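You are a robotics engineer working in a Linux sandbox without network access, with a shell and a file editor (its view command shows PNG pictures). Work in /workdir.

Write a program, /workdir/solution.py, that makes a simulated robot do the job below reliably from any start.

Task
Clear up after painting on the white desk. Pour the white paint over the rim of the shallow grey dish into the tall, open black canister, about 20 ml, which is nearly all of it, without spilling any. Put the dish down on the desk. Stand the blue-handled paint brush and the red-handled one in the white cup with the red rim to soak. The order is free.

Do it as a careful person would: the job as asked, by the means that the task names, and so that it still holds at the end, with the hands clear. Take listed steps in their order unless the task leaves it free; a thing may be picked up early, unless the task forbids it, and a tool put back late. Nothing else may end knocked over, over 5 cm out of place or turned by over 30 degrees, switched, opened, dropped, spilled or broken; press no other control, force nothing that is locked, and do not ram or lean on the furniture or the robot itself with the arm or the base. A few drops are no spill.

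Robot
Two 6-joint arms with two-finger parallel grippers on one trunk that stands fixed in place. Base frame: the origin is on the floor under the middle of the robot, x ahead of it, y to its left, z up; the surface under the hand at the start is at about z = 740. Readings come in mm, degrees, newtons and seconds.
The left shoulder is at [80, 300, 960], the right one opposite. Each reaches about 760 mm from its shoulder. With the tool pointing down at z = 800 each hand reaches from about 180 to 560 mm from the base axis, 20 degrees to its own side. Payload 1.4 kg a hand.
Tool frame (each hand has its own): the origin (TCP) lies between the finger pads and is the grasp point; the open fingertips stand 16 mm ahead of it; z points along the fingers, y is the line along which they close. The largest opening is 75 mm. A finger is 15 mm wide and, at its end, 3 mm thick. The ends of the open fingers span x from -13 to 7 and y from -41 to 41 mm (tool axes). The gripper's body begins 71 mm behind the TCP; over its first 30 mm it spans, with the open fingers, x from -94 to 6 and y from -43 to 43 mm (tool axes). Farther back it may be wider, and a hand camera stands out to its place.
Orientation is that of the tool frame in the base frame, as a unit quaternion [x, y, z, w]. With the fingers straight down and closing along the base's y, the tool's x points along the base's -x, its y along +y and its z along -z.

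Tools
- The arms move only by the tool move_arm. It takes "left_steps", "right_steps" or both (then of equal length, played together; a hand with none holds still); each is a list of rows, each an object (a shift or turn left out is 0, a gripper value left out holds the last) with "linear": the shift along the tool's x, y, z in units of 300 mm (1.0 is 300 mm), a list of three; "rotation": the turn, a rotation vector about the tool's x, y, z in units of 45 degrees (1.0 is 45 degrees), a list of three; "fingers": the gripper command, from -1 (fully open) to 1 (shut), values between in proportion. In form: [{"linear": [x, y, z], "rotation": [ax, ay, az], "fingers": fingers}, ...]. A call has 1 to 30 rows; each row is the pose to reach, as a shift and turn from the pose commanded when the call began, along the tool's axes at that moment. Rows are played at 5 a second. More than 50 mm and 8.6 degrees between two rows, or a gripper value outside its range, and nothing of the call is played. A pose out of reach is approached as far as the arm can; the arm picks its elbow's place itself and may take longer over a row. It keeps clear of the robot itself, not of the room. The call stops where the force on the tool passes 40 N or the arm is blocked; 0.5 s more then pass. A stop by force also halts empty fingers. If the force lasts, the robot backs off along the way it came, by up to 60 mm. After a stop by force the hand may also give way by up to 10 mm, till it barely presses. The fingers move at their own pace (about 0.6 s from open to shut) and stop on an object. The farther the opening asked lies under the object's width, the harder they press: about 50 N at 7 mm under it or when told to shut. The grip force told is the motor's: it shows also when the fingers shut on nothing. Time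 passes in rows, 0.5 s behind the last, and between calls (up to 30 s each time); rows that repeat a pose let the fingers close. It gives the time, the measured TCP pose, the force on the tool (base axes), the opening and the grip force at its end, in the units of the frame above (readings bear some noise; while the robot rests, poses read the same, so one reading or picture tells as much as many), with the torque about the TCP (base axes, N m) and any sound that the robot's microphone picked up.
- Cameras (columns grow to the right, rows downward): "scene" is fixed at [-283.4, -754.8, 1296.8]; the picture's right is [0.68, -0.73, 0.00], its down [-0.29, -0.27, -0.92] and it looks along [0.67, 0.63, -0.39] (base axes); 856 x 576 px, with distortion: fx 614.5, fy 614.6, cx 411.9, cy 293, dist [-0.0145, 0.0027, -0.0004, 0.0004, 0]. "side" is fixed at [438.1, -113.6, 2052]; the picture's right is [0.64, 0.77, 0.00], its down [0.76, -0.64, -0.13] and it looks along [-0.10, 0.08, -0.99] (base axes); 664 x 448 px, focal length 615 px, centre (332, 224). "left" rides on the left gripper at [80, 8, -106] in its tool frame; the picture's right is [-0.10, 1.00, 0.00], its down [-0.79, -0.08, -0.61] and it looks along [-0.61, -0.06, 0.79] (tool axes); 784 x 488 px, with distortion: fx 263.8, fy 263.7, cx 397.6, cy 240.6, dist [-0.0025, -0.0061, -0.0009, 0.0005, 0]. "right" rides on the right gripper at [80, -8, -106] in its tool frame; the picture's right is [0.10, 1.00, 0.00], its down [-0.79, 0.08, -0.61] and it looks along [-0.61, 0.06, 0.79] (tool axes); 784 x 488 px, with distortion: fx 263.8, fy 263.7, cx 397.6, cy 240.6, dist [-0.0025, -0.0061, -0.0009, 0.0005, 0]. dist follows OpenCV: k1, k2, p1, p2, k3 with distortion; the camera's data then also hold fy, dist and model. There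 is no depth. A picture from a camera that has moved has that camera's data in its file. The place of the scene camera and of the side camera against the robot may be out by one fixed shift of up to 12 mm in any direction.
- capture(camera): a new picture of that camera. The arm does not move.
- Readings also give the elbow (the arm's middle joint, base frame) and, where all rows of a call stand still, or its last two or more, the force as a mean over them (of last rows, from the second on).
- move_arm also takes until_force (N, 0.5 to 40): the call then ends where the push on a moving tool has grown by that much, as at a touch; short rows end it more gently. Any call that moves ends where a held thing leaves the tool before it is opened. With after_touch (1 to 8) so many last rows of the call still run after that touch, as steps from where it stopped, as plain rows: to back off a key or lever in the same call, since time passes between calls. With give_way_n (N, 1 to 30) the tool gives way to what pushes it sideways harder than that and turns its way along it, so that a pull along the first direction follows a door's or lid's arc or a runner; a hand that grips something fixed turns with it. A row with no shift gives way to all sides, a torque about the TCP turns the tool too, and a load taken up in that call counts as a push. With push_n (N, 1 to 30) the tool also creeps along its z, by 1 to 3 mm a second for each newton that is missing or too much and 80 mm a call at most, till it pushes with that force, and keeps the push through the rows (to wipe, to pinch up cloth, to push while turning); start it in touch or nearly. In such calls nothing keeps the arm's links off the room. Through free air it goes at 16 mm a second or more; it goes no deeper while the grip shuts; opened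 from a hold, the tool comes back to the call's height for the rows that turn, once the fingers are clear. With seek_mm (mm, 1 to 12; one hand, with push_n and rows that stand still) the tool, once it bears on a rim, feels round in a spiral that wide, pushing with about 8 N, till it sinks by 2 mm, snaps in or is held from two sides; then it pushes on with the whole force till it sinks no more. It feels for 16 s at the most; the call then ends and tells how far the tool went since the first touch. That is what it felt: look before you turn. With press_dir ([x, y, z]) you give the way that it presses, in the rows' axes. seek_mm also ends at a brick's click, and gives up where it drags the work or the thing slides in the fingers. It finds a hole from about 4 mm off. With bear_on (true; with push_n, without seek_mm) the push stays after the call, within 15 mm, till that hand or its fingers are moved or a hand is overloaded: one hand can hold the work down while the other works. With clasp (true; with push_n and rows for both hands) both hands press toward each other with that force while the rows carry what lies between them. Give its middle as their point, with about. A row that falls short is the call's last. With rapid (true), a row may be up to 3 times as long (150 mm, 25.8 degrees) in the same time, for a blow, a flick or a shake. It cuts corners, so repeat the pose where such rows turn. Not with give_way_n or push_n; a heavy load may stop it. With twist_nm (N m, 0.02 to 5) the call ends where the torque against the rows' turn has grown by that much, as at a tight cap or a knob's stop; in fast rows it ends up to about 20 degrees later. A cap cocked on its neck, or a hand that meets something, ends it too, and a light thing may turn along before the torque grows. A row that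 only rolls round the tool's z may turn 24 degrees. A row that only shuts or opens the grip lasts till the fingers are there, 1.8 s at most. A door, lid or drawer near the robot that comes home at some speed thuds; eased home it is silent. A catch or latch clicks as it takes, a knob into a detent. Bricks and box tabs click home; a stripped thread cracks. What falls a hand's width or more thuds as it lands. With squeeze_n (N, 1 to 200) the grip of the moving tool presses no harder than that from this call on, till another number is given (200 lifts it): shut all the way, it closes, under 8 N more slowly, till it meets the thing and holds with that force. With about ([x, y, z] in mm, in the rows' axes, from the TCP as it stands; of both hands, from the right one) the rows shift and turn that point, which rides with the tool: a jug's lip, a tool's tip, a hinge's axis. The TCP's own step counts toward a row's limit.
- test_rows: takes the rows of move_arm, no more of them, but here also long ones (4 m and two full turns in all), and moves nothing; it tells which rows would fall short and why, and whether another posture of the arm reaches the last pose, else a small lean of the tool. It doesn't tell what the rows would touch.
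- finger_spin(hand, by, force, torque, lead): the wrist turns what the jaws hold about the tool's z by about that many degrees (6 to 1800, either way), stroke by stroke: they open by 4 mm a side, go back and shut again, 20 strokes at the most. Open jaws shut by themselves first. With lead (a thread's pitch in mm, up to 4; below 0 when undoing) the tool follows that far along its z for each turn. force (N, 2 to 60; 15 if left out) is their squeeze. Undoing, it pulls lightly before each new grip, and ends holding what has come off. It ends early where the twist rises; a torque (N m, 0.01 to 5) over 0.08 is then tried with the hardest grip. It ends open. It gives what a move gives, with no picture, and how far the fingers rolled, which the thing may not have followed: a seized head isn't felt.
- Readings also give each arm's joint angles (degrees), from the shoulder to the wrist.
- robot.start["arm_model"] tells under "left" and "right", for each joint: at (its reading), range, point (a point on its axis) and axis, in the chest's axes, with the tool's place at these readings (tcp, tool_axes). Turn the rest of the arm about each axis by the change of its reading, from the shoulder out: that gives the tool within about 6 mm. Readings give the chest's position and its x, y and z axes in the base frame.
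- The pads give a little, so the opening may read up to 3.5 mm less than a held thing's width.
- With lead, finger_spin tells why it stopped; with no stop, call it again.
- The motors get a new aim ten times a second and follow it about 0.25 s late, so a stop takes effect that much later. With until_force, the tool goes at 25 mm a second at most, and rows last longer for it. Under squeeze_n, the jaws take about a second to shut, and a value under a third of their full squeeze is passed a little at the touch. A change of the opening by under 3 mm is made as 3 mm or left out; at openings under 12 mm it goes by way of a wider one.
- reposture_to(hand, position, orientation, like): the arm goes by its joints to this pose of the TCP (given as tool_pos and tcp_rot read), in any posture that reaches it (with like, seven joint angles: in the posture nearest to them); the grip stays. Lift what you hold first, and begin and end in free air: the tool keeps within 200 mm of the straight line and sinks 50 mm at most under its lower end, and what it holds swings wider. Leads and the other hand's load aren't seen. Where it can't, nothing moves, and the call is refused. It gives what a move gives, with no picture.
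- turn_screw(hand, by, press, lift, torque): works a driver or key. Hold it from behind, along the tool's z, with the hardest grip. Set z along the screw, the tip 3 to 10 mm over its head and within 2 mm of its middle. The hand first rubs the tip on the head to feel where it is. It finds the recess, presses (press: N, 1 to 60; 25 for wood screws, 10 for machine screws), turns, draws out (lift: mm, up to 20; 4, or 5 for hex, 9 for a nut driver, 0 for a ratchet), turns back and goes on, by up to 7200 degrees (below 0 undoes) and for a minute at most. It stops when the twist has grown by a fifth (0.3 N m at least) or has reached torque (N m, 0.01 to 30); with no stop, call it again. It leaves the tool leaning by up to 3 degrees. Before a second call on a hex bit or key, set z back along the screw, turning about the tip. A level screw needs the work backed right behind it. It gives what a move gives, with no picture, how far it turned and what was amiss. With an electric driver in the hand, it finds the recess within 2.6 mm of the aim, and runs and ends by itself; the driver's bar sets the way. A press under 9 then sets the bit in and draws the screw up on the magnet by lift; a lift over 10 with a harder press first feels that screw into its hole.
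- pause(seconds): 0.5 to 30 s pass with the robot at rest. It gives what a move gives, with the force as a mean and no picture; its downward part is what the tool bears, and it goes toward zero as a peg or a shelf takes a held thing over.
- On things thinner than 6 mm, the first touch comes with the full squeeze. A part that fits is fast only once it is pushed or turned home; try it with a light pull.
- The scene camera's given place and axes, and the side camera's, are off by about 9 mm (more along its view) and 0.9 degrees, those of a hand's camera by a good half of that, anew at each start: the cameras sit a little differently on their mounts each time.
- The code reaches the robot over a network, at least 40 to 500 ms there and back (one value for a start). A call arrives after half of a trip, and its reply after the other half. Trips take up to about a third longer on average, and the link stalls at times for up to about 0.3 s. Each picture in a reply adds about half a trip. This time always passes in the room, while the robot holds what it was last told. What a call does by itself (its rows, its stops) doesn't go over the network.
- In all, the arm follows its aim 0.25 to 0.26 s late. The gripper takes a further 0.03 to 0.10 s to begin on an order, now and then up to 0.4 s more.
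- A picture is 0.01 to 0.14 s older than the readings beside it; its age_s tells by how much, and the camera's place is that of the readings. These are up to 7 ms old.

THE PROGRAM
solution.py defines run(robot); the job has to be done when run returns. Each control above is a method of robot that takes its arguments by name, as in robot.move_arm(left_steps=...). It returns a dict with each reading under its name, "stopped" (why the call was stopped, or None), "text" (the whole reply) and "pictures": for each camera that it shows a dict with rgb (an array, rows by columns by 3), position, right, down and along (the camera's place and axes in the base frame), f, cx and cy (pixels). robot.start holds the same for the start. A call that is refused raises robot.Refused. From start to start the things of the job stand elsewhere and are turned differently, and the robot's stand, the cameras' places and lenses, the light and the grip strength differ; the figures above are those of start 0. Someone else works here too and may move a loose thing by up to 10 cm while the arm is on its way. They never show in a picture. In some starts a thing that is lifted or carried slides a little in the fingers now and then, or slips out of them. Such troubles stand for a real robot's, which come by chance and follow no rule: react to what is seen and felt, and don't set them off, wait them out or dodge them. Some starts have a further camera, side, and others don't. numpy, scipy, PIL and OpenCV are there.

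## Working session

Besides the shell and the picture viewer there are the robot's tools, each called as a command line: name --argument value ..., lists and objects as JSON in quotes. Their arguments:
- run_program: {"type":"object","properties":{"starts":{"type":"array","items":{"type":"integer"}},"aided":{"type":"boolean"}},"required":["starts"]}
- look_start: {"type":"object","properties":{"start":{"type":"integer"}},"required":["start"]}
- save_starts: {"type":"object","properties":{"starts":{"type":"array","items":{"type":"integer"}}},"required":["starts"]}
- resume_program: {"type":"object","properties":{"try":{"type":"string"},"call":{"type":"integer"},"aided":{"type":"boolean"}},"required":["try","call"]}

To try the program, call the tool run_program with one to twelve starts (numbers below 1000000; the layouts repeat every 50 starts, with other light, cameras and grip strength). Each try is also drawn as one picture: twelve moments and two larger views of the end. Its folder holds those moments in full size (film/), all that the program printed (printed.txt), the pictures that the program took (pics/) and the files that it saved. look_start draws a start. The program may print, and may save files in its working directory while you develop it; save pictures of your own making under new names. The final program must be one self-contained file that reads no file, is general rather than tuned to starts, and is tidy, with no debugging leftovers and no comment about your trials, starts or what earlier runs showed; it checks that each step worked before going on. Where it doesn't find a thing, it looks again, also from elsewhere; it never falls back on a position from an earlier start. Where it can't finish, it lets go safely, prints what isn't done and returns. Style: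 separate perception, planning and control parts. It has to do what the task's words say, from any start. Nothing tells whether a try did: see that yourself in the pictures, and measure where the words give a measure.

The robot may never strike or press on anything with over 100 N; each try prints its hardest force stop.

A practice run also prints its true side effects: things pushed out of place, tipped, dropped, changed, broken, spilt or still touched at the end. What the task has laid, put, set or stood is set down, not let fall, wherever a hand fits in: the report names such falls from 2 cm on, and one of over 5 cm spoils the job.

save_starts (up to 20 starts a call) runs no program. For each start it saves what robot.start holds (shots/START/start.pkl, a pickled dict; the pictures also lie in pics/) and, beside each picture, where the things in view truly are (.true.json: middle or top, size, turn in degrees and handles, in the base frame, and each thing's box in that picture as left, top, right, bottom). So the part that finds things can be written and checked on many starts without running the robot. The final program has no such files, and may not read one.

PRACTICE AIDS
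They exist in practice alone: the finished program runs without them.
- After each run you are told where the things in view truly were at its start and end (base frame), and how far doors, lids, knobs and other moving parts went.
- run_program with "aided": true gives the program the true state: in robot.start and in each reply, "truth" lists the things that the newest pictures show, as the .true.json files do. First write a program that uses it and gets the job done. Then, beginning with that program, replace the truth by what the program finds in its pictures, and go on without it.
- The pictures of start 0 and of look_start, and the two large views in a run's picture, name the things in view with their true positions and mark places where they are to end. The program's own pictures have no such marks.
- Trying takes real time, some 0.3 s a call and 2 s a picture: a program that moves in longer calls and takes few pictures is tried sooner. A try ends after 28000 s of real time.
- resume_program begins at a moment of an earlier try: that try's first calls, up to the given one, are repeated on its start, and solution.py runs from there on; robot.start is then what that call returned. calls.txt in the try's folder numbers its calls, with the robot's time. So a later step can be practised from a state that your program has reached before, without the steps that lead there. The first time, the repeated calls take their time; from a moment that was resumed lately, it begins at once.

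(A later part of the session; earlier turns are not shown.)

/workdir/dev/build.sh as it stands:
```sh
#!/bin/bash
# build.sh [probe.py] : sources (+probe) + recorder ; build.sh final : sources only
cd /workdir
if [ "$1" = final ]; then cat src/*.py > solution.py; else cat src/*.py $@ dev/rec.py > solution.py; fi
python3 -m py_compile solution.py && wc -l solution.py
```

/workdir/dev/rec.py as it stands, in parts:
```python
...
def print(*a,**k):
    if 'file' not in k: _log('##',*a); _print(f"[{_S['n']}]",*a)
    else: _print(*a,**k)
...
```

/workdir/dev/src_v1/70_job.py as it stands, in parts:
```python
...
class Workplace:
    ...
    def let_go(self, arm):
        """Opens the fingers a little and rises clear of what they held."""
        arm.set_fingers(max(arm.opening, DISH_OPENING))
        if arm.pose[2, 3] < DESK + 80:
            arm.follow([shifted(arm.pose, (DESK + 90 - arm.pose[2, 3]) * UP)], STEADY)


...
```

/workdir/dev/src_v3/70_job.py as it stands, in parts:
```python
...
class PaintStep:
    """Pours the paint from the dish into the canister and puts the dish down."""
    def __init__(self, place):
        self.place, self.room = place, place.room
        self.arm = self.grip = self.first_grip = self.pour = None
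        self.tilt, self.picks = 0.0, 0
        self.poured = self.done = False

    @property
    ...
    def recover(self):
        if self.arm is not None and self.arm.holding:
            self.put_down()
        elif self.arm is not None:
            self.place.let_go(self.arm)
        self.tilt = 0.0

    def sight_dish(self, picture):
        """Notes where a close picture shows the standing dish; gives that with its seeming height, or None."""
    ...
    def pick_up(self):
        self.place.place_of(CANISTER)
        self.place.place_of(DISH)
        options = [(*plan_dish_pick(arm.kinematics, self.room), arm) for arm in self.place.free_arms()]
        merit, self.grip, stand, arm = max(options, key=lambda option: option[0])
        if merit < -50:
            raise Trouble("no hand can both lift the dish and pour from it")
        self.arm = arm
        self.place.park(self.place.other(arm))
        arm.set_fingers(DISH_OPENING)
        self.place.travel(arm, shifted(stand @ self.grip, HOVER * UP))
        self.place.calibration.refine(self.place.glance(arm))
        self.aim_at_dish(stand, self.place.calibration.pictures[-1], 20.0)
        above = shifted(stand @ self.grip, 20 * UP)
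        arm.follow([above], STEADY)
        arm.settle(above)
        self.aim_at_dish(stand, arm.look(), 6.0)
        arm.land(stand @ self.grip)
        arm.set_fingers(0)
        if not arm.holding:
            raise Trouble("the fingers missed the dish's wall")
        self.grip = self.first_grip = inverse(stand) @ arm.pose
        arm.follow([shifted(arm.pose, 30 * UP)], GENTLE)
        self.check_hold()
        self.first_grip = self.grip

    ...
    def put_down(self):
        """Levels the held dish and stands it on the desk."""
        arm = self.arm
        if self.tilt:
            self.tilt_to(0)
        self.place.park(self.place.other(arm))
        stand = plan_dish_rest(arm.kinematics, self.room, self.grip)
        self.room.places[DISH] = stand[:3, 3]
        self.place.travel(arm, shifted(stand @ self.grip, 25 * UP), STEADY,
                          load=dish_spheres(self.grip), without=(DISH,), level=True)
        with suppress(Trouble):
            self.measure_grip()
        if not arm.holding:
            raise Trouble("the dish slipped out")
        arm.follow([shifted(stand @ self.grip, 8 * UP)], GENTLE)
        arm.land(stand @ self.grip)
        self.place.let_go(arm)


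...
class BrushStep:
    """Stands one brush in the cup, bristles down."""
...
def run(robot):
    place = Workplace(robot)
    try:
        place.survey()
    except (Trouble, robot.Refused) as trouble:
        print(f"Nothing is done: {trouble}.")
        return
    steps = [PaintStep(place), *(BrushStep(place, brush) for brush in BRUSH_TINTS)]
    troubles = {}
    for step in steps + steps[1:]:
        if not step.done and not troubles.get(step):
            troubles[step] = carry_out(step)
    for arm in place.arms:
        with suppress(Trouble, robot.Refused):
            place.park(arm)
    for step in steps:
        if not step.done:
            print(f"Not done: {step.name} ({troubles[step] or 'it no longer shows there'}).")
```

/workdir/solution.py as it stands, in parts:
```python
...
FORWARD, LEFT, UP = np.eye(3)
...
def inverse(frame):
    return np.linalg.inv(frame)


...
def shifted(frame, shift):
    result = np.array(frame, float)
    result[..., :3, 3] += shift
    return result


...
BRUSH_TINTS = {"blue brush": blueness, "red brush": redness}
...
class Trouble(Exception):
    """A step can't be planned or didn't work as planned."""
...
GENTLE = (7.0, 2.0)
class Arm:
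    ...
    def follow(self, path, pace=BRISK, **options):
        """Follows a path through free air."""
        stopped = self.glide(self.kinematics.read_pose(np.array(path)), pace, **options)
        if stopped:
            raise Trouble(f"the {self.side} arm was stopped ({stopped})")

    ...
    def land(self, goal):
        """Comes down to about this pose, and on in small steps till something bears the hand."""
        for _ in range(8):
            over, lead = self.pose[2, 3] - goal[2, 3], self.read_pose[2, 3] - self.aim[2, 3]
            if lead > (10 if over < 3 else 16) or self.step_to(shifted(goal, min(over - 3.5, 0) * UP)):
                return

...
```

View /workdir/dev/v438.png

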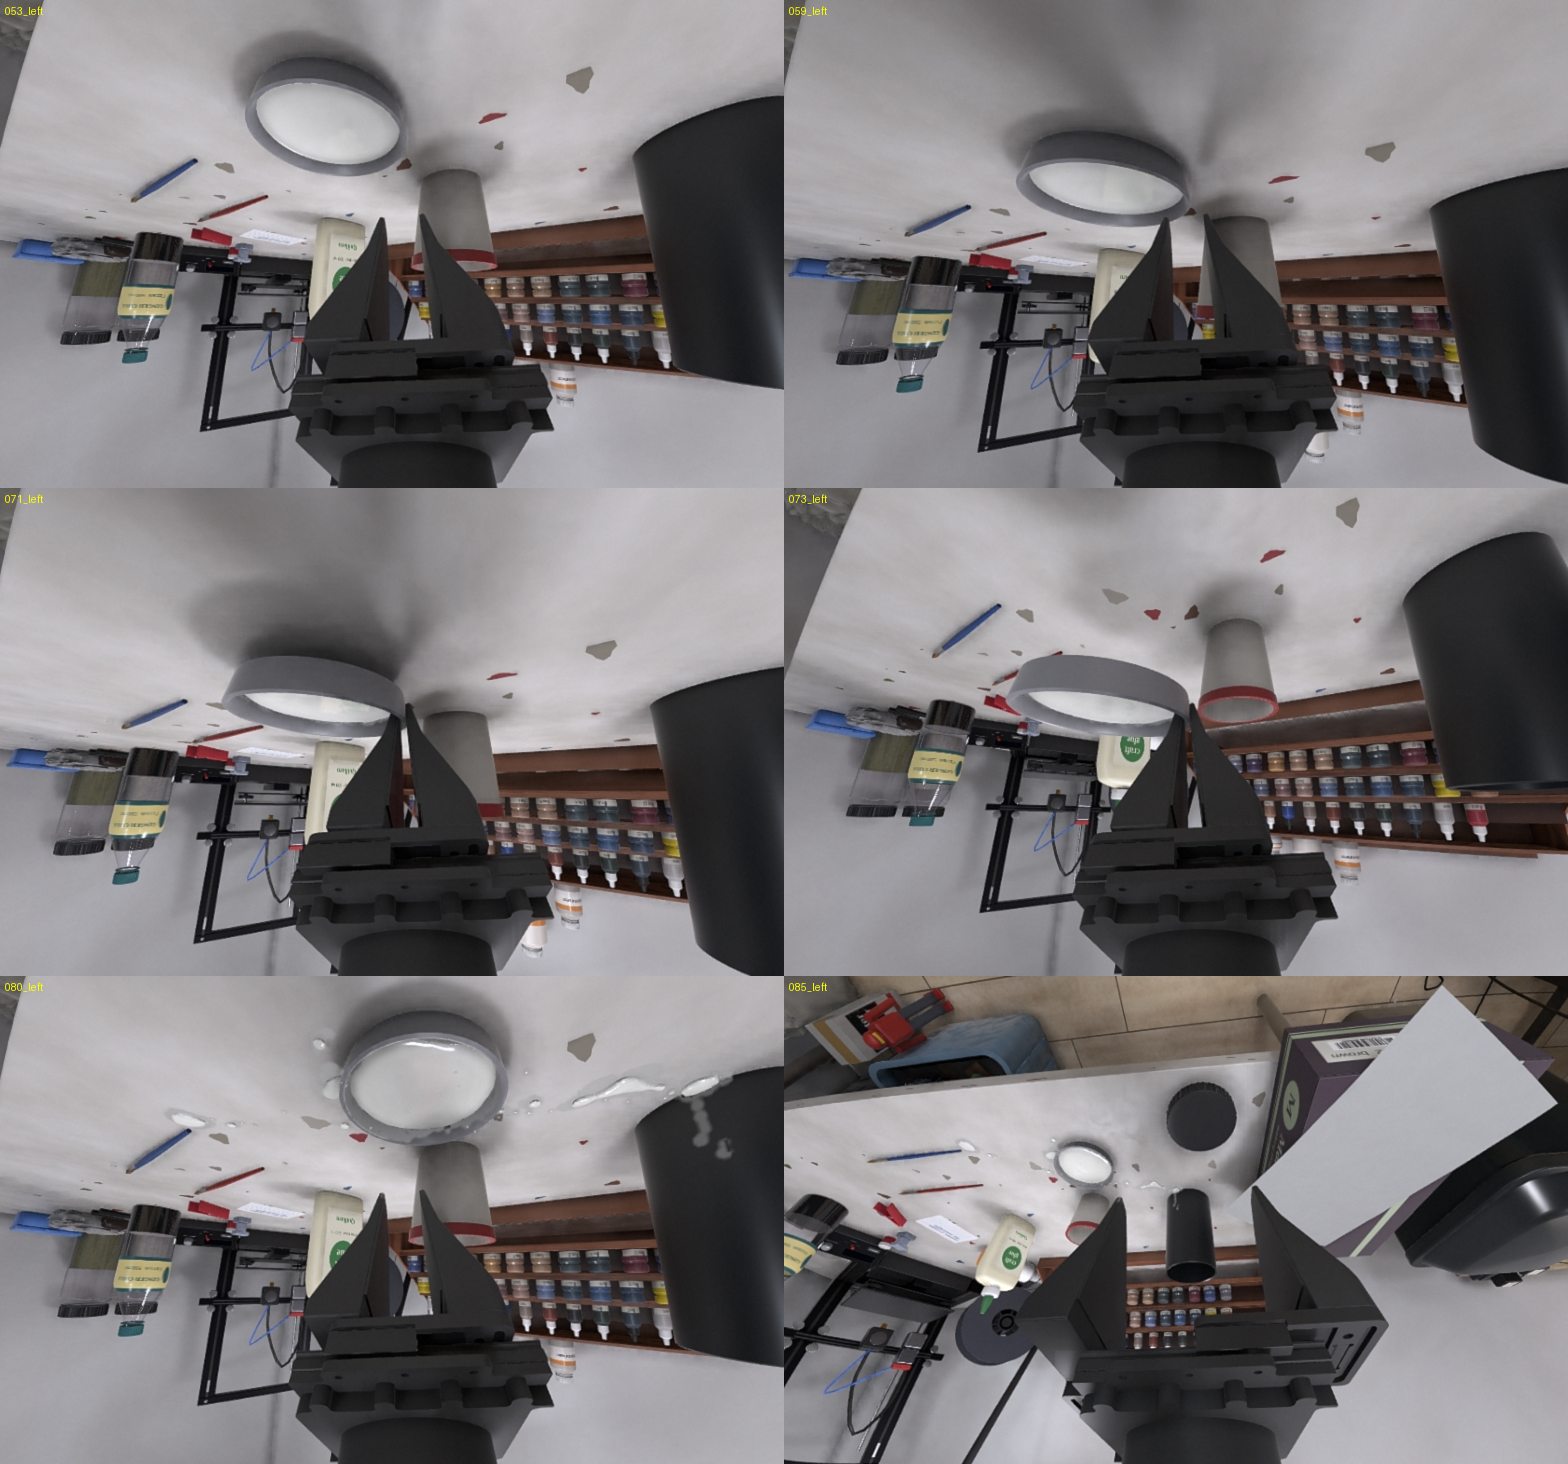

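```bash
cd /workdir && cp solution.py dev/final_028.py && dev/build.sh && cat dev/rec.py && cat src/65_workplace.py && grep -n "def paint_left" -A32 src/35_held.py
```

```text
1928 solution.py

import pickle as _pickle, time as _time, functools as _ft, sys as _sys
np.set_printoptions(suppress=True,linewidth=170,precision=1)
_S={'n':0,'t':0,'log':open('log.txt','w'),'ev':open('ev.pkl','wb')}
def _log(*a): print(f"[{_S['n']} {_S['t']:.0f}s]",*a,file=_S['log'],flush=True)
class _Recorder:
    def __init__(self, robot):
        self._r = robot; self.start = robot.start; self.Refused = robot.Refused
        self._f = open('rec.pkl', 'wb'); self._dump('start', {}, robot.start)
    def _dump(self, name, kw, r):
        r = dict(r)
        if 'pictures' in r:
            r['pictures'] = {k: {**p, 'rgb': cv2.imencode('.png', p['rgb'])[1]} for k, p in r['pictures'].items()}
        _pickle.dump((name, kw, r), self._f); self._f.flush(); _S['t']=r.get('time',_S['t'])
    def __getattr__(self, name):
        def call(**kw):
            r = getattr(self._r, name)(**kw); _S['n']+=1; self._dump(name, kw, r)
            odd={k:v for k,v in r.items() if v and (k=='stopped' or 'sound' in k or 'reach' in k)}
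            if odd: _log('!!',odd)
            return r
        return call
def _short(v):
    if isinstance(v,Picture): return f'P{v.n}'
    if isinstance(v,Vessel): return v.name
    if isinstance(v,Arm): return v.side
    if isinstance(v,Pour): return f'Pour({v.yaw:.0f},{v.lip:.0f},{v.offset})'
    if isinstance(v,Dip): return f'Dip({v.tilt},{v.towards:.0f},{v.aside},{v.yaw:.0f})'
    if isinstance(v,Brush): return f'B({v.tip} {np.round(v.direction*100)})'
    if isinstance(v,np.ndarray): return (f'T({v[:3,3]} {rotation_vector(v[:3,:3]).round()})' if v.shape==(4,4) else str(v) if v.size<7 else f'a{v.shape}')
    if isinstance(v,(list,tuple)): return '['+','.join(_short(x) for x in v[:4])+']'
    if isinstance(v,(float,np.floating)): return f'{v:.2f}'
    if callable(v) and hasattr(v,'__name__'): return v.__name__
    s=str(v); return '' if 'object at' in s else s[:90]
def _plain(v):
    if isinstance(v,Picture): return ('P',v.n,v.side,v.opening,v.kinematics.errors.copy())
    if isinstance(v,(Vessel,)): return ('V',v.name)
    if isinstance(v,Brush): return ('B',v.tip,v.direction)
    if isinstance(v,(list,tuple)): return [_plain(x) for x in v]
    if callable(v): return ('F',getattr(v,'__name__',''))
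    return v if isinstance(v,(np.ndarray,float,int,str,type(None))) else None
def _wrap(f,name,args=True):
    @_ft.wraps(f)
    def g(*a,**k):
        t=_time.process_time(); r=f(*a,**k); t=_time.process_time()-t
        _log(name,*([_short(x) for x in a[:2]] if args else []),'->',_short(r),f'({t:.1f}s)' if t>1 else '')
        if name.startswith(('find','paint')): _pickle.dump((name,_S['n'],_plain(a),_plain(r)),_S['ev']); _S['ev'].flush()
        return r
    return g
for _n in [n for n in list(globals()) if n.startswith(('find_','paint_')) and n not in('find_features','find_fingertips')]: globals()[_n]=_wrap(globals()[_n],_n)
for _n in ('plan_dish_pick','plan_dish_rest','plan_brush_pick','plan_dip'): globals()[_n]=_wrap(globals()[_n],_n,False)
Calibration.solve=_wrap(Calibration.solve,'calibrate',False)
_look=Arm.look
def _look2(self):
    p=_look(self); p.n=_S['n']; p.side=self.side; _pickle.dump(('look',p.n,_plain(p),None),_S['ev']); return p
Arm.look=_look2
_fing=Arm.set_fingers
def _fing2(self,o,**k):
    _fing(self,o,**k); _log('fingers',self.side,o,'->',self.opening,self.reading[self.side+'_finger_force'],'at',self.pose[:3,3],'lead',self.aim[:3,3]-self.read_pose[:3,3])
Arm.set_fingers=_fing2
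_print=print
def print(*a,**k):
    if 'file' not in k: _log('##',*a); _print(f"[{_S['n']}]",*a)
    else: _print(*a,**k)
import traceback as _tb
def _guard(cls,name):
    f=getattr(cls,name)
    def g(self):
        try: return f(self)
        except Exception as e:
            print(name,'failed:',repr(e)[:110])
            if not isinstance(e,Trouble): _log(_tb.format_exc())
            raise
    setattr(cls,name,g)
for _c in (PaintStep,BrushStep):
    for _n in ('attempt','recover'): _guard(_c,_n)
_run = run
def run(robot):
    _run(_Recorder(robot)); _print('calls',_S['n'],'t',_S['t'],'cpu',round(_time.process_time()))
# ======================================================================================
# Control: moving about and keeping track of the things
# ======================================================================================

# Views of the desk, as (x, y, z, yaw, lean, bank) for the left hand; the right one mirrors them.
SURVEY = ((380, 300, 1010, 0, 15, 0), (400, 170, 1010, -20, 15, 0), (390, 50, 1000, 15, 22, 0),
          (470, 80, 1000, -25, 20, 25), (470, 60, 1000, -25, 45, 0), (400, 50, 1000, -75, 22, 0),
          (450, 120, 1000, -25, 20, -25), (330, 100, 1000, -30, 25, 0))
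PARKED = (350, 340, 1020, -10, 15, 0)
DESK_PLANE = pose(position=(0.0, 0.0, DESK + BRUSH_RADIUS))
FARTHEST_MOVE = 120.0


def station(arm, x, y, z, yaw, lean, bank):
    return pose(attitude(arm.outward * yaw, lean, arm.outward * bank), (x, arm.outward * y, z))


class Workplace:
    """Both arms and the room: travels clear of the things, and looks where they are."""

    def __init__(self, robot):
        self.arms = [Arm(robot, "left"), Arm(robot, "right")]
        self.calibration = Calibration([arm.kinematics for arm in self.arms], [arm.mount for arm in self.arms])
        self.room = Room()

    def other(self, arm):
        return self.arms[arm is self.arms[0]]

    def free_arms(self):
        return [arm for arm in self.arms if not arm.holding]

    def route(self, arm, goal, load=NO_SPHERES, without=(), level=False):
        space = Space(arm.kinematics, self.room, arm.opening, load, without, self.other(arm).body)
        return space.route(arm.pose, goal, level)

    def travel(self, arm, goal, pace=BRISK, **terms):
        """Goes to a pose; before coming down among the things, it looks whether the way is still free."""
        path = self.route(arm, goal, **terms)
        top = np.flatnonzero(path[:, 2, 3] > path[:, 2, 3].max() - 25)[-1]
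        if top > 3 and goal[2, 3] < min(CRUISE, path[top, 2, 3]) - 50:
            arm.follow(path[:top + 1], pace)
            for looker in (self.other(arm), arm):
                self.glance(looker, terms.get("without", ()))
            path = self.route(arm, goal, **terms)
        arm.follow(path, pace)

    def park(self, arm):
        """Takes an empty hand out of the way and opens it."""
        if arm.holding:
            return
        if distance_between(arm.pose, station(arm, *PARKED))[0] > 30:
            self.travel(arm, station(arm, *PARKED))
        if arm.opening < FULL_OPENING - 2:
            arm.set_fingers(FULL_OPENING)

    def let_go(self, arm):
        """Opens the fingers a little and rises clear of what they held."""
        if arm.opening < DISH_OPENING - 2:
            arm.set_fingers(DISH_OPENING)
        if arm.pose[2, 3] < DESK + 60:
            arm.follow([hovering(arm.kinematics, arm.pose, lift) for lift in (25, 60)], STEADY)

    def survey(self):
        """Views the desk with both hands, calibrates them and finds the things."""
        for arm in self.arms:
            arm.follow([shifted(arm.pose, (station(arm, *PARKED)[2, 3] - arm.pose[2, 3]) * 0.7 * UP)])
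        for arm in self.arms:
            for view in SURVEY:
                with suppress(Trouble):
                    arm.follow([station(arm, *view)])
                self.calibration.add(arm.look())
            arm.follow([station(arm, *PARKED)])
        if self.calibration.solve_afresh() < 300:
            raise Trouble("the pictures have too little in common to calibrate the hands")
        pictures = self.calibration.pictures
        clutter = find_clutter(self.calibration.landmarks())
        for vessel in (DISH, CANISTER, CUP, LID):
            place = find_vessel(vessel, pictures, WORK_AREA)
            if place is not None:
                self.room.places[vessel] = place
                clutter = clutter[np.hypot(*(clutter[:, :2] - place[:2]).T) > vessel.radius + 12]
        self.room.clutter = clutter
        for name, tint in BRUSH_TINTS.items():
            brush = find_brush(tint, pictures, DESK_PLANE, WORK_AREA)
            if brush is not None:
                self.room.lying[name] = brush

    def glance(self, arm, without=()):
        """Takes a picture and notes the vessels that it shows to have been moved."""
        picture = arm.look()
        for vessel, known in self.room.places.items():
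            place, support = fit_vessel(vessel, [picture], known)
            if vessel not in without and (support < 0.35 or np.linalg.norm(place - known) > 15):
                place = find_vessel(vessel, [picture], area_around(known, FARTHEST_MOVE), known)
                if place is not None and fit_vessel(vessel, [picture], place)[1] > 0.6:
                    self.room.places[vessel] = place
        return picture

    def sight(self, vessel, picture):
        """Notes and gives the place in which a picture shows a vessel, or None."""
        known = self.room.places[vessel]
        place = find_vessel(vessel, [picture], area_around(known, FARTHEST_MOVE), known)
        if place is not None:
            self.room.places[vessel] = place
        return place

    def watch(self, arm, targets, find, keep_off=NO_SPHERES, liking=lambda eyes: 0.0):
        """Views the targets with a free hand from up to three places, till `find(picture)` gives something."""
        sample = next(picture for picture in self.calibration.pictures if picture.kinematics is arm.kinematics)
        space = Space(arm.kinematics, self.room, FULL_OPENING, other_arm=np.vstack([self.other(arm).body, keep_off]))
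        eyes = []
        for view in plan_views(space, sample, targets, liking)[:30]:
            eye = (view @ arm.mount)[:3, 3]
            if all(np.linalg.norm(eye - earlier) > 60 for earlier in eyes):
                with suppress(Trouble):
                    arm.follow(self.route(arm, view))
                    eyes.append(eye)
                    found = find(arm.look())
                    if found is not None or len(eyes) == 3:
                        return found
        return None

    def search(self, what, find):
        """Views the desk anew, from place after place, till `find(pictures)` gives something."""
        for arm in self.arms:
            self.park(arm)
        for arm in self.free_arms():
            pictures, found = [], None
            for view in SURVEY:
                with suppress(Trouble):
                    self.travel(arm, station(arm, *view))
                    pictures.append(self.glance(arm, (DISH,)))
                    found = find(pictures[-3:]) if len(pictures) >= 3 else None
                if found is not None:
                    break
            self.park(arm)
            if found is not None:
                return found
        raise Trouble(f"the {what} isn't to be found")

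    def place_of(self, vessel):
        """Where a vessel stands; it is searched for if that isn't known."""
        if vessel in self.room.missing or vessel not in self.room.places:
            self.room.places[vessel] = self.search(
                vessel.name, lambda pictures: find_vessel(vessel, pictures, WORK_AREA))
            self.room.missing.discard(vessel)
        return self.room.places[vessel]


70:def paint_left(picture, grip):
71-    """The ml of paint in the steeply tilted dish, from the size of the white pool at its lip."""
72-    frame = picture.tool @ inverse(grip)
73-    axis = frame[:3, 2]
74-    rim = transform(frame, DISH.height * UP)
75-    lip = rim - DISH_RIM[0] * unit(UP - axis * axis[2])
76-    surface = level_grid(area_around(lip, 60), 1.0, lip[2] + 1).reshape(-1, 3)
77-    sights = picture.eye - surface
78-    at_rim = surface + sights * ((rim - surface) @ axis / (sights @ axis))[:, None]
79-    seen = np.linalg.norm(at_rim - rim, axis=1) < DISH_RIM[0] - 1
80-    light = picture.sample(surface[seen]).mean(-1)
81-    floor = np.nanmedian(picture.sample(transform(frame, DISH.ring(DISH_FLOOR) * (0.4, 0.4, 1))))
82-    area = np.sum(light > max(1.15 * floor, (floor + np.nanmax(light)) / 2))
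83-    return 0.00013 * area**1.5
84-
85-
86-def streaks(tint, picture):
87-    """How far the tint stands out in a picture in narrow streaks, from 0 to 1."""
88-    layer = np.float32(tint(picture.tone))
89-    broad = cv2.morphologyEx(np.nan_to_num(layer), cv2.MORPH_OPEN, np.ones((21, 21), np.uint8))
90-    return np.clip((layer - broad) / 0.3, 0, 1)
91-
92-
93-def streaks_beside_rim(tint, picture, cup):
94-    """The streaks of a picture, with NaN on the cup's red rim."""
95-    mask = np.zeros(picture.rgb.shape[:2], np.uint8)
96-    rings = [np.int32(picture.project(cup + CUP.ring(height) * (share, share, 1)))
97-             for height in np.linspace(CUP.band, CUP.height, 5) for share in (0.92, 1.0)]
98-    cv2.polylines(mask, rings, True, 1, 5)
99-    return np.where(mask, np.float32(np.nan), streaks(tint, picture))
100-
101-
102-def find_standing_brush(tint, pictures, cup):
```

run_program --starts '[438]'

```text
start 438: the program ran to its end; ended at 358 s after 171 calls; force stops 0; side effects: none; picture: runs/029_start438/film.png
truly, at the start (base frame, mm): mixing dish middle [525.0, 60.0, 748.0], turned 177.0 degrees; canister middle [680.0, 286.0, 820.0], turned 173.0 degrees; white hobby desk top [560.0, 50.0, 740.0], turned -180.0 degrees; paint brush middle [501.0, -169.0, 743.0], turned 180.0 degrees; rinsing cup middle [656.0, 94.0, 783.0], turned 165.0 degrees; paint brush middle [581.0, -189.0, 743.0], turned -180.0 degrees; canister lid middle [480.0, 320.0, 751.0], turned -180.0 degrees; paper sheet middle [500.0, 508.0, 862.0], its own corners [[681.0, 525.0, 862.0], [424.0, 673.0, 861.0], [319.0, 491.0, 859.0], [576.0, 344.0, 851.0]], 100% lying open; soda bottle middle [595.0, -465.0, 852.0], turned -165.0 degrees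; lid middle [595.0, -465.0, 959.0], turned -165.0 degrees; shoe box lid middle [554.0, 524.0, 861.0], turned to -0.0 degrees (shut 0.0, open 125.0); bag clip jaw middle [635.0, -352.0, 749.0], turned to -0.0 degrees (shut 0.0, open 32.0); bag clip middle [637.0, -340.0, 749.0], turned 165.0 degrees; shoe box middle [554.0, 524.0, 799.0], turned -180.0 degrees; paper note middle [714.0, -287.0, 741.0], its own corners [[757.0, -242.0, 740.0], [658.0, -259.0, 740.0], [671.0, -333.0, 740.0], [770.0, -315.0, 740.0]], 100% lying open; model tower middle [720.0, -400.0, 759.0], turned -180.0 degrees
truly, at the end (base frame, mm): mixing dish middle [527.0, 55.0, 748.0], turned 175.0 degrees; canister middle [680.0, 286.0, 820.0], turned 173.0 degrees; white hobby desk top [560.0, 50.0, 740.0], turned -180.0 degrees; paint brush middle [677.0, 108.0, 817.0], turned 19.0 degrees; rinsing cup middle [656.0, 94.0, 783.0], turned 165.0 degrees; paint brush middle [663.0, 121.0, 821.0], turned -161.0 degrees; paper sheet middle [500.0, 508.0, 862.0], its own corners [[681.0, 525.0, 862.0], [424.0, 673.0, 861.0], [319.0, 491.0, 859.0], [576.0, 344.0, 851.0]], 100% lying open; lid middle [595.0, -465.0, 959.0], turned -165.0 degrees; canister lid middle [480.0, 320.0, 751.0], turned -180.0 degrees; shoe box lid middle [554.0, 524.0, 861.0], turned to -0.0 degrees (shut 0.0, open 125.0); soda bottle middle [595.0, -465.0, 852.0], turned -165.0 degrees; shoe box middle [554.0, 524.0, 799.0], turned -180.0 degrees; bag clip jaw middle [635.0, -352.0, 749.0], turned to -0.0 degrees (shut 0.0, open 32.0); bag clip middle [637.0, -340.0, 749.0], turned 165.0 degrees; glue cap middle [706.0, -100.0, 928.0], turned -162.0 degrees; pliers middle [599.0, -602.0, 746.0], turned 170.0 degrees
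truly, parts that move: shoe box lid turns from 0 (shut) to 125 (open) degrees: -0 at the start, -0 to -0 on the way, -0 at the end; bag clip jaw turns from 0 (shut) to 32 (open) degrees: -0 at the start, -0 to -0 on the way, -0 at the end; printer nozzle heat knob turns from 0 (shut) to 280 (open) degrees: 0 at the start, 0 to 0 on the way, 0 at the end
calls 171 t 357.4 cpu 27
```

```bash
cd /workdir && sed -n 1,60p runs/029_start438/log.txt | cut -c1-200; sed -n 36,75p runs/029_start438/calls.txt | tr '\n' ';'
```

```text
[36 68s] calibrate -> 2994 (1.7s)
[36 68s] find_clutter a(1467, 3) -> a(12, 4) 
[36 68s] find_vessel dish [P4,P6,P8,P10] -> [525.8  61.3 740. ] 
[36 68s] find_vessel canister [P4,P6,P8,P10] -> [681.7 289.5 740. ] (1.3s)
[36 68s] find_vessel cup [P4,P6,P8,P10] -> [658.8  95.8 740. ] 
[36 68s] find_vessel lid [P4,P6,P8,P10] -> [481.6 324.1 740. ] 
[36 68s] find_brush blueness [P4,P6,P8,P10] -> B([ 503.7 -259.   743.7] [   2. -100.   -0.]) 
[36 68s] find_brush redness [P4,P6,P8,P10] -> B([ 583.4 -278.9  743.7] [   2. -100.   -0.]) 
[36 68s] plan_dish_pick -> [29.25,T([-4.4 48.2 20. ] [ -2. 142.  -6.]),T([525.8  61.3 740. ] [  0.   0. -27.])] 
[36 68s] plan_dish_pick -> [-496.49,T([-5.8 48.2 19.3] [ -2. 134.  -6.]),T([525.8  61.3 740. ] [ 0.  0. 38.])] 
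[37 78s] fingers left 20.0 -> 20.0 0.1 at [ 349.1  340.  1019.9] lead [1.6 0.4 0.4]
[42 86s] find_vessel lid [P42] -> None 
[42 86s] calibrate -> 3079 
[42 86s] find_standing_dish P42 [525.8  61.3 740. ] -> [527.3  59.5 740.3] 
[47 94s] find_standing_dish P47 [527.3  59.5 740. ] -> [529.3  57.8 739.4] 
[54 106s] fingers left 0 -> 2.8 54.9 at [551.9  99.5 755.3] lead [ -6.8   3.9 -13.9]
[56 109s] find_held_dish P56 T([ 1.1 47.4 15.9] [ -2. 141.  -6.]) -> T([ 0.8 47.1 15.8] [  1. 140. -14.]) 
[58 114s] find_held_dish P58 T([ 0.8 47.1 15.8] [  1. 140. -14.]) -> T([-0.  46.6 15.4] [  0. 140. -15.]) 
[60 119s] find_held_dish P60 T([ 0.8 47.1 15.8] [  1. 140. -14.]) -> T([ 0.2 47.1 15.9] [  0. 140. -15.]) 
[62 123s] find_held_dish P62 T([ 0.8 47.1 15.8] [  1. 140. -14.]) -> T([ 1.5 48.1 16.6] [  4. 140. -15.]) 
[64 128s] find_held_dish P64 T([ 0.8 47.1 15.8] [  1. 140. -14.]) -> T([ 1.1 47.2 15.7] [  0. 140. -15.]) 
[66 134s] find_vessel canister [P66] -> [678.1 289.  740. ] 
[69 140s] find_held_dish P69 T([ 0.8 47.1 15.8] [  1. 140. -14.]) -> T([ 0.2 46.6 15.1] [ -1. 140. -15.]) 
[72 144s] find_held_dish P72 T([ 0.8 47.1 15.8] [  1. 140. -14.]) -> T([ 0.7 48.1 16.2] [  1. 140. -15.]) 
[75 148s] find_held_dish P75 T([ 0.8 47.1 15.8] [  1. 140. -14.]) -> T([ 0.2 47.1 15.5] [ -1. 141. -14.]) 
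[78 152s] find_held_dish P78 T([ 0.8 47.1 15.8] [  1. 140. -14.]) -> T([ 1.1 47.3 15.5] [  1. 141. -15.]) 
[81 157s] find_held_dish P81 T([ 0.8 47.1 15.8] [  1. 140. -14.]) -> T([ 0.3 46.6 15.8] [  0. 141. -14.]) 
[85 165s] find_held_dish P85 T([ 0.8 47.1 15.8] [  1. 140. -14.]) -> T([ 1.7 48.3 16.7] [  4. 141. -15.]) 
[85 165s] paint_left P85 T([ 1.7 48.3 16.7] [  4. 141. -15.]) -> 0.72 
[87 177s] plan_dish_rest -> T([529.3  57.8 740. ] [  0.   0. -27.]) 
[91 186s] find_vessel canister [P91] -> None 
[91 186s] find_vessel lid [P91] -> None 
[93 192s] find_held_dish P93 T([ 0.8 47.1 15.8] [  1. 140. -14.]) -> T([-0.2 46.7 15.5] [ -1. 140. -15.]) 
[98 202s] fingers left 20.0 -> 20.0 0.1 at [553.3  98.1 756. ] lead [ -3.1   0.5 -12.5]
[100 204s] find_standing_dish P100 [529.3  57.8 740. ] -> [532.5  56.  739.8] 
[100 204s] plan_brush_pick -> [T([ 498.6 -135.9  755. ] [-94. 143. -26.]),-16.79] 
[100 204s] plan_brush_pick -> [T([ 501.3 -137.2  755.6] [ 127. -124.    4.]),22.00] 
[100 204s] plan_dip -> [Dip(8,33,-8,33),35.00] 
[102 213s] fingers left 75.0 -> 74.5 0.1 at [ 353.   337.5 1020.6] lead [-3.1  2.5 -0.6]
[103 215s] fingers right 26.0 -> 26.5 0.1 at [ 352.3 -340.  1019.8] lead [-2.2 -0.   0.2]
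[105 217s] find_vessel cup [P105] -> None 
[106 217s] find_vessel canister [P106] -> None 
[106 217s] find_vessel cup [P106] -> None 
[108 224s] find_vessel dish [P108] -> None 
[108 224s] find_vessel canister [P108] -> None 
[108 224s] find_vessel lid [P108] -> None 
[108 224s] calibrate -> 3117 
[108 224s] find_brush blueness [P108] -> B([ 505.1 -254.9  743.7] [   1. -100.   -0.]) 
[117 240s] fingers right 12 -> 12.4 0.4 at [ 501.5 -134.   752.9] lead [  0.9   0.1 -12.2]
[118 242s] fingers right 0 -> 5.3 54.6 at [ 502.4 -134.1  753. ] lead [  0.1   0.2 -12.2]
[120 245s] find_held_brush blueness [[P120,T([ 488.2 -141.   809.6] [ 126. -124.    4.])]] -> B([112.5   1.1  67.5] [89.  1. 45.]) 
[120 245s] plan_dip -> [Dip(8,33,-8,33),35.00] 
[125 259s] find_vessel cup [P125] -> [656.1  96.2 740. ] 
[125 259s] find_held_brush blueness [[P123,T([671.7  90.2 972.8] [-30.  99.  23.])],[P125,T([671.7  90.2 972.8] [-30.  99.  23.])]] -> B([114.6  -0.4  17.9] [100.  -0.   7.]) 
[131 270s] fingers right 44.0 -> 44.2 0.0 at [664.4  92.4 859.1] lead [-1.7 -0.9 -3.9]
[134 274s] find_vessel cup [P134] -> [655.8  96.7 740. ] 
[134 274s] find_standing_brush blueness [P133,P134] -> B([-20.8 -20.1   6. ] [-44. -41. -80.]) 
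[134 274s] plan_brush_pick -> [T([ 576.4 -156.8  754.7] [-111.  123.  -28.]),-219.46] 
[134 274s] plan_brush_pick -> [T([ 578.7 -157.5  755.5] [-138.  109.  -12.]),13.07] 
[134 274s] plan_dip -> [Dip(8,64,8,34),25.75] 
36 67.5 s move_arm;37 77.6 s move_arm;38 80.2 s move_arm;39 80.6 s capture;40 81.3 s capture;41 85.7 s move_arm;42 86.1 s capture;43 89.8 s move_arm;44 91.3 s move_arm;45 92.6 s move_arm;46 93.9 s move_arm;47 94.4 s capture;48 97.4 s move_arm;49 98.7 s move_arm;50 100.0 s move_arm;51 101.4 s move_arm;52 102.8 s move_arm;53 104.1 s move_arm;54 105.8 s move_arm;55 109.1 s move_arm;56 109.5 s capture;57 113.9 s move_arm;58 114.4 s capture;59 118.7 s move_arm;60 119.2 s capture;61 123.4 s move_arm;62 124.0 s capture;63 127.9 s move_arm;64 128.3 s capture;65 134.4 s move_arm;66 134.8 s capture;67 137.8 s move_arm;68 139.7 s move_arm;69 140.1 s capture;70 141.2 s capture;71 144.1 s move_arm;72 144.6 s capture;73 145.6 s capture;74 148.4 s move_arm;75 148.9 s capture;
```

```bash
cd /workdir && python3 - <<'E'
p='src/70_job.py'
s=open(p).read()
def rep(a,b):
    global s
    assert s.count(a)==1,(a,s.count(a))
    s=s.replace(a,b)
rep("        self.poured = self.done = False\n","        self.lifted = self.dropped = self.poured = self.done = False\n")
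rep("""        elif self.arm is not None:
            self.place.let_go(self.arm)
        self.tilt = 0.0
""","""        elif self.arm is not None:
            self.dropped |= self.lifted
            self.place.let_go(self.arm)
        self.tilt = 0.0
""")
rep("""        self.grip = self.first_grip = inverse(stand) @ arm.pose
""","""        self.grip = self.first_grip = inverse(stand) @ arm.pose
        self.lifted = True
""")
rep("""        arm.follow([shifted(stand @ self.grip, 8 * UP)], GENTLE)
        arm.land(stand @ self.grip)
""","""        arm.follow([shifted(stand @ self.grip, 8 * UP)], GENTLE)
        arm.land(stand @ self.grip)
        self.lifted = False
""")
rep("""    steps = [PaintStep(place), *(BrushStep(place, brush) for brush in BRUSH_TINTS)]
    troubles = {}
    for step in steps + steps[1:]:
""","""    paint, brushes = PaintStep(place), [BrushStep(place, brush) for brush in BRUSH_TINTS]
    troubles = {}
    for step in [paint, *brushes, *brushes]:
""")
rep("""    for step in steps:
        if not step.done:
            print(f"Not done: {step.name} ({troubles[step] or 'it no longer shows there'}).")
""","""    for step in [paint, *brushes]:
        if not step.done:
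            print(f"Not done: {step.name} ({troubles[step] or 'it no longer shows there'}).")
    if paint.dropped:
        print("The dish slipped out of the fingers on the way, so paint may be spilt.")
""")
open(p,'w').write(s)
E
dev/build.sh final && diff dev/final_028.py solution.py; awk 'length>120' solution.py | wc -l
python3 - <<'E'
import sys; sys.path.insert(0,'/workdir')
import solution as S
from unittest import mock
for lost in (False,True):
    place=mock.MagicMock(); place.arms=[]; place.room.standing={b:1 for b in S.BRUSH_TINTS}
    def attempt(self,lost=lost):
        self.picks+=1; self.arm=mock.MagicMock(holding=False)
        if self.picks==1:
            self.lifted=lost; raise S.Trouble('x')
        self.done=True
    with mock.patch.object(S,'Workplace',lambda r:place), mock.patch.object(S.PaintStep,'attempt',attempt):
        print('lost after lifting:',lost); S.run(mock.MagicMock(Refused=RuntimeError))
E
md5sum solution.py
```

```text
1855 solution.py
1502c1502
<         self.poured = self.done = False
---
>         self.lifted = self.dropped = self.poured = self.done = False
1522a1523
>             self.dropped |= self.lifted
1571a1573
>         self.lifted = True
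1655a1658
>         self.lifted = False
1840c1843
<     steps = [PaintStep(place), *(BrushStep(place, brush) for brush in BRUSH_TINTS)]
---
>     paint, brushes = PaintStep(place), [BrushStep(place, brush) for brush in BRUSH_TINTS]
1842c1845
<     for step in steps + steps[1:]:
---
>     for step in [paint, *brushes, *brushes]:
1848c1851
<     for step in steps:
---
>     for step in [paint, *brushes]:
1850a1854,1855
>     if paint.dropped:
>         print("The dish slipped out of the fingers on the way, so paint may be spilt.")
0
lost after lifting: False
lost after lifting: True
The dish slipped out of the fingers on the way, so paint may be spilt.
9728d447f59de743a72ff111633776b9  solution.py
```

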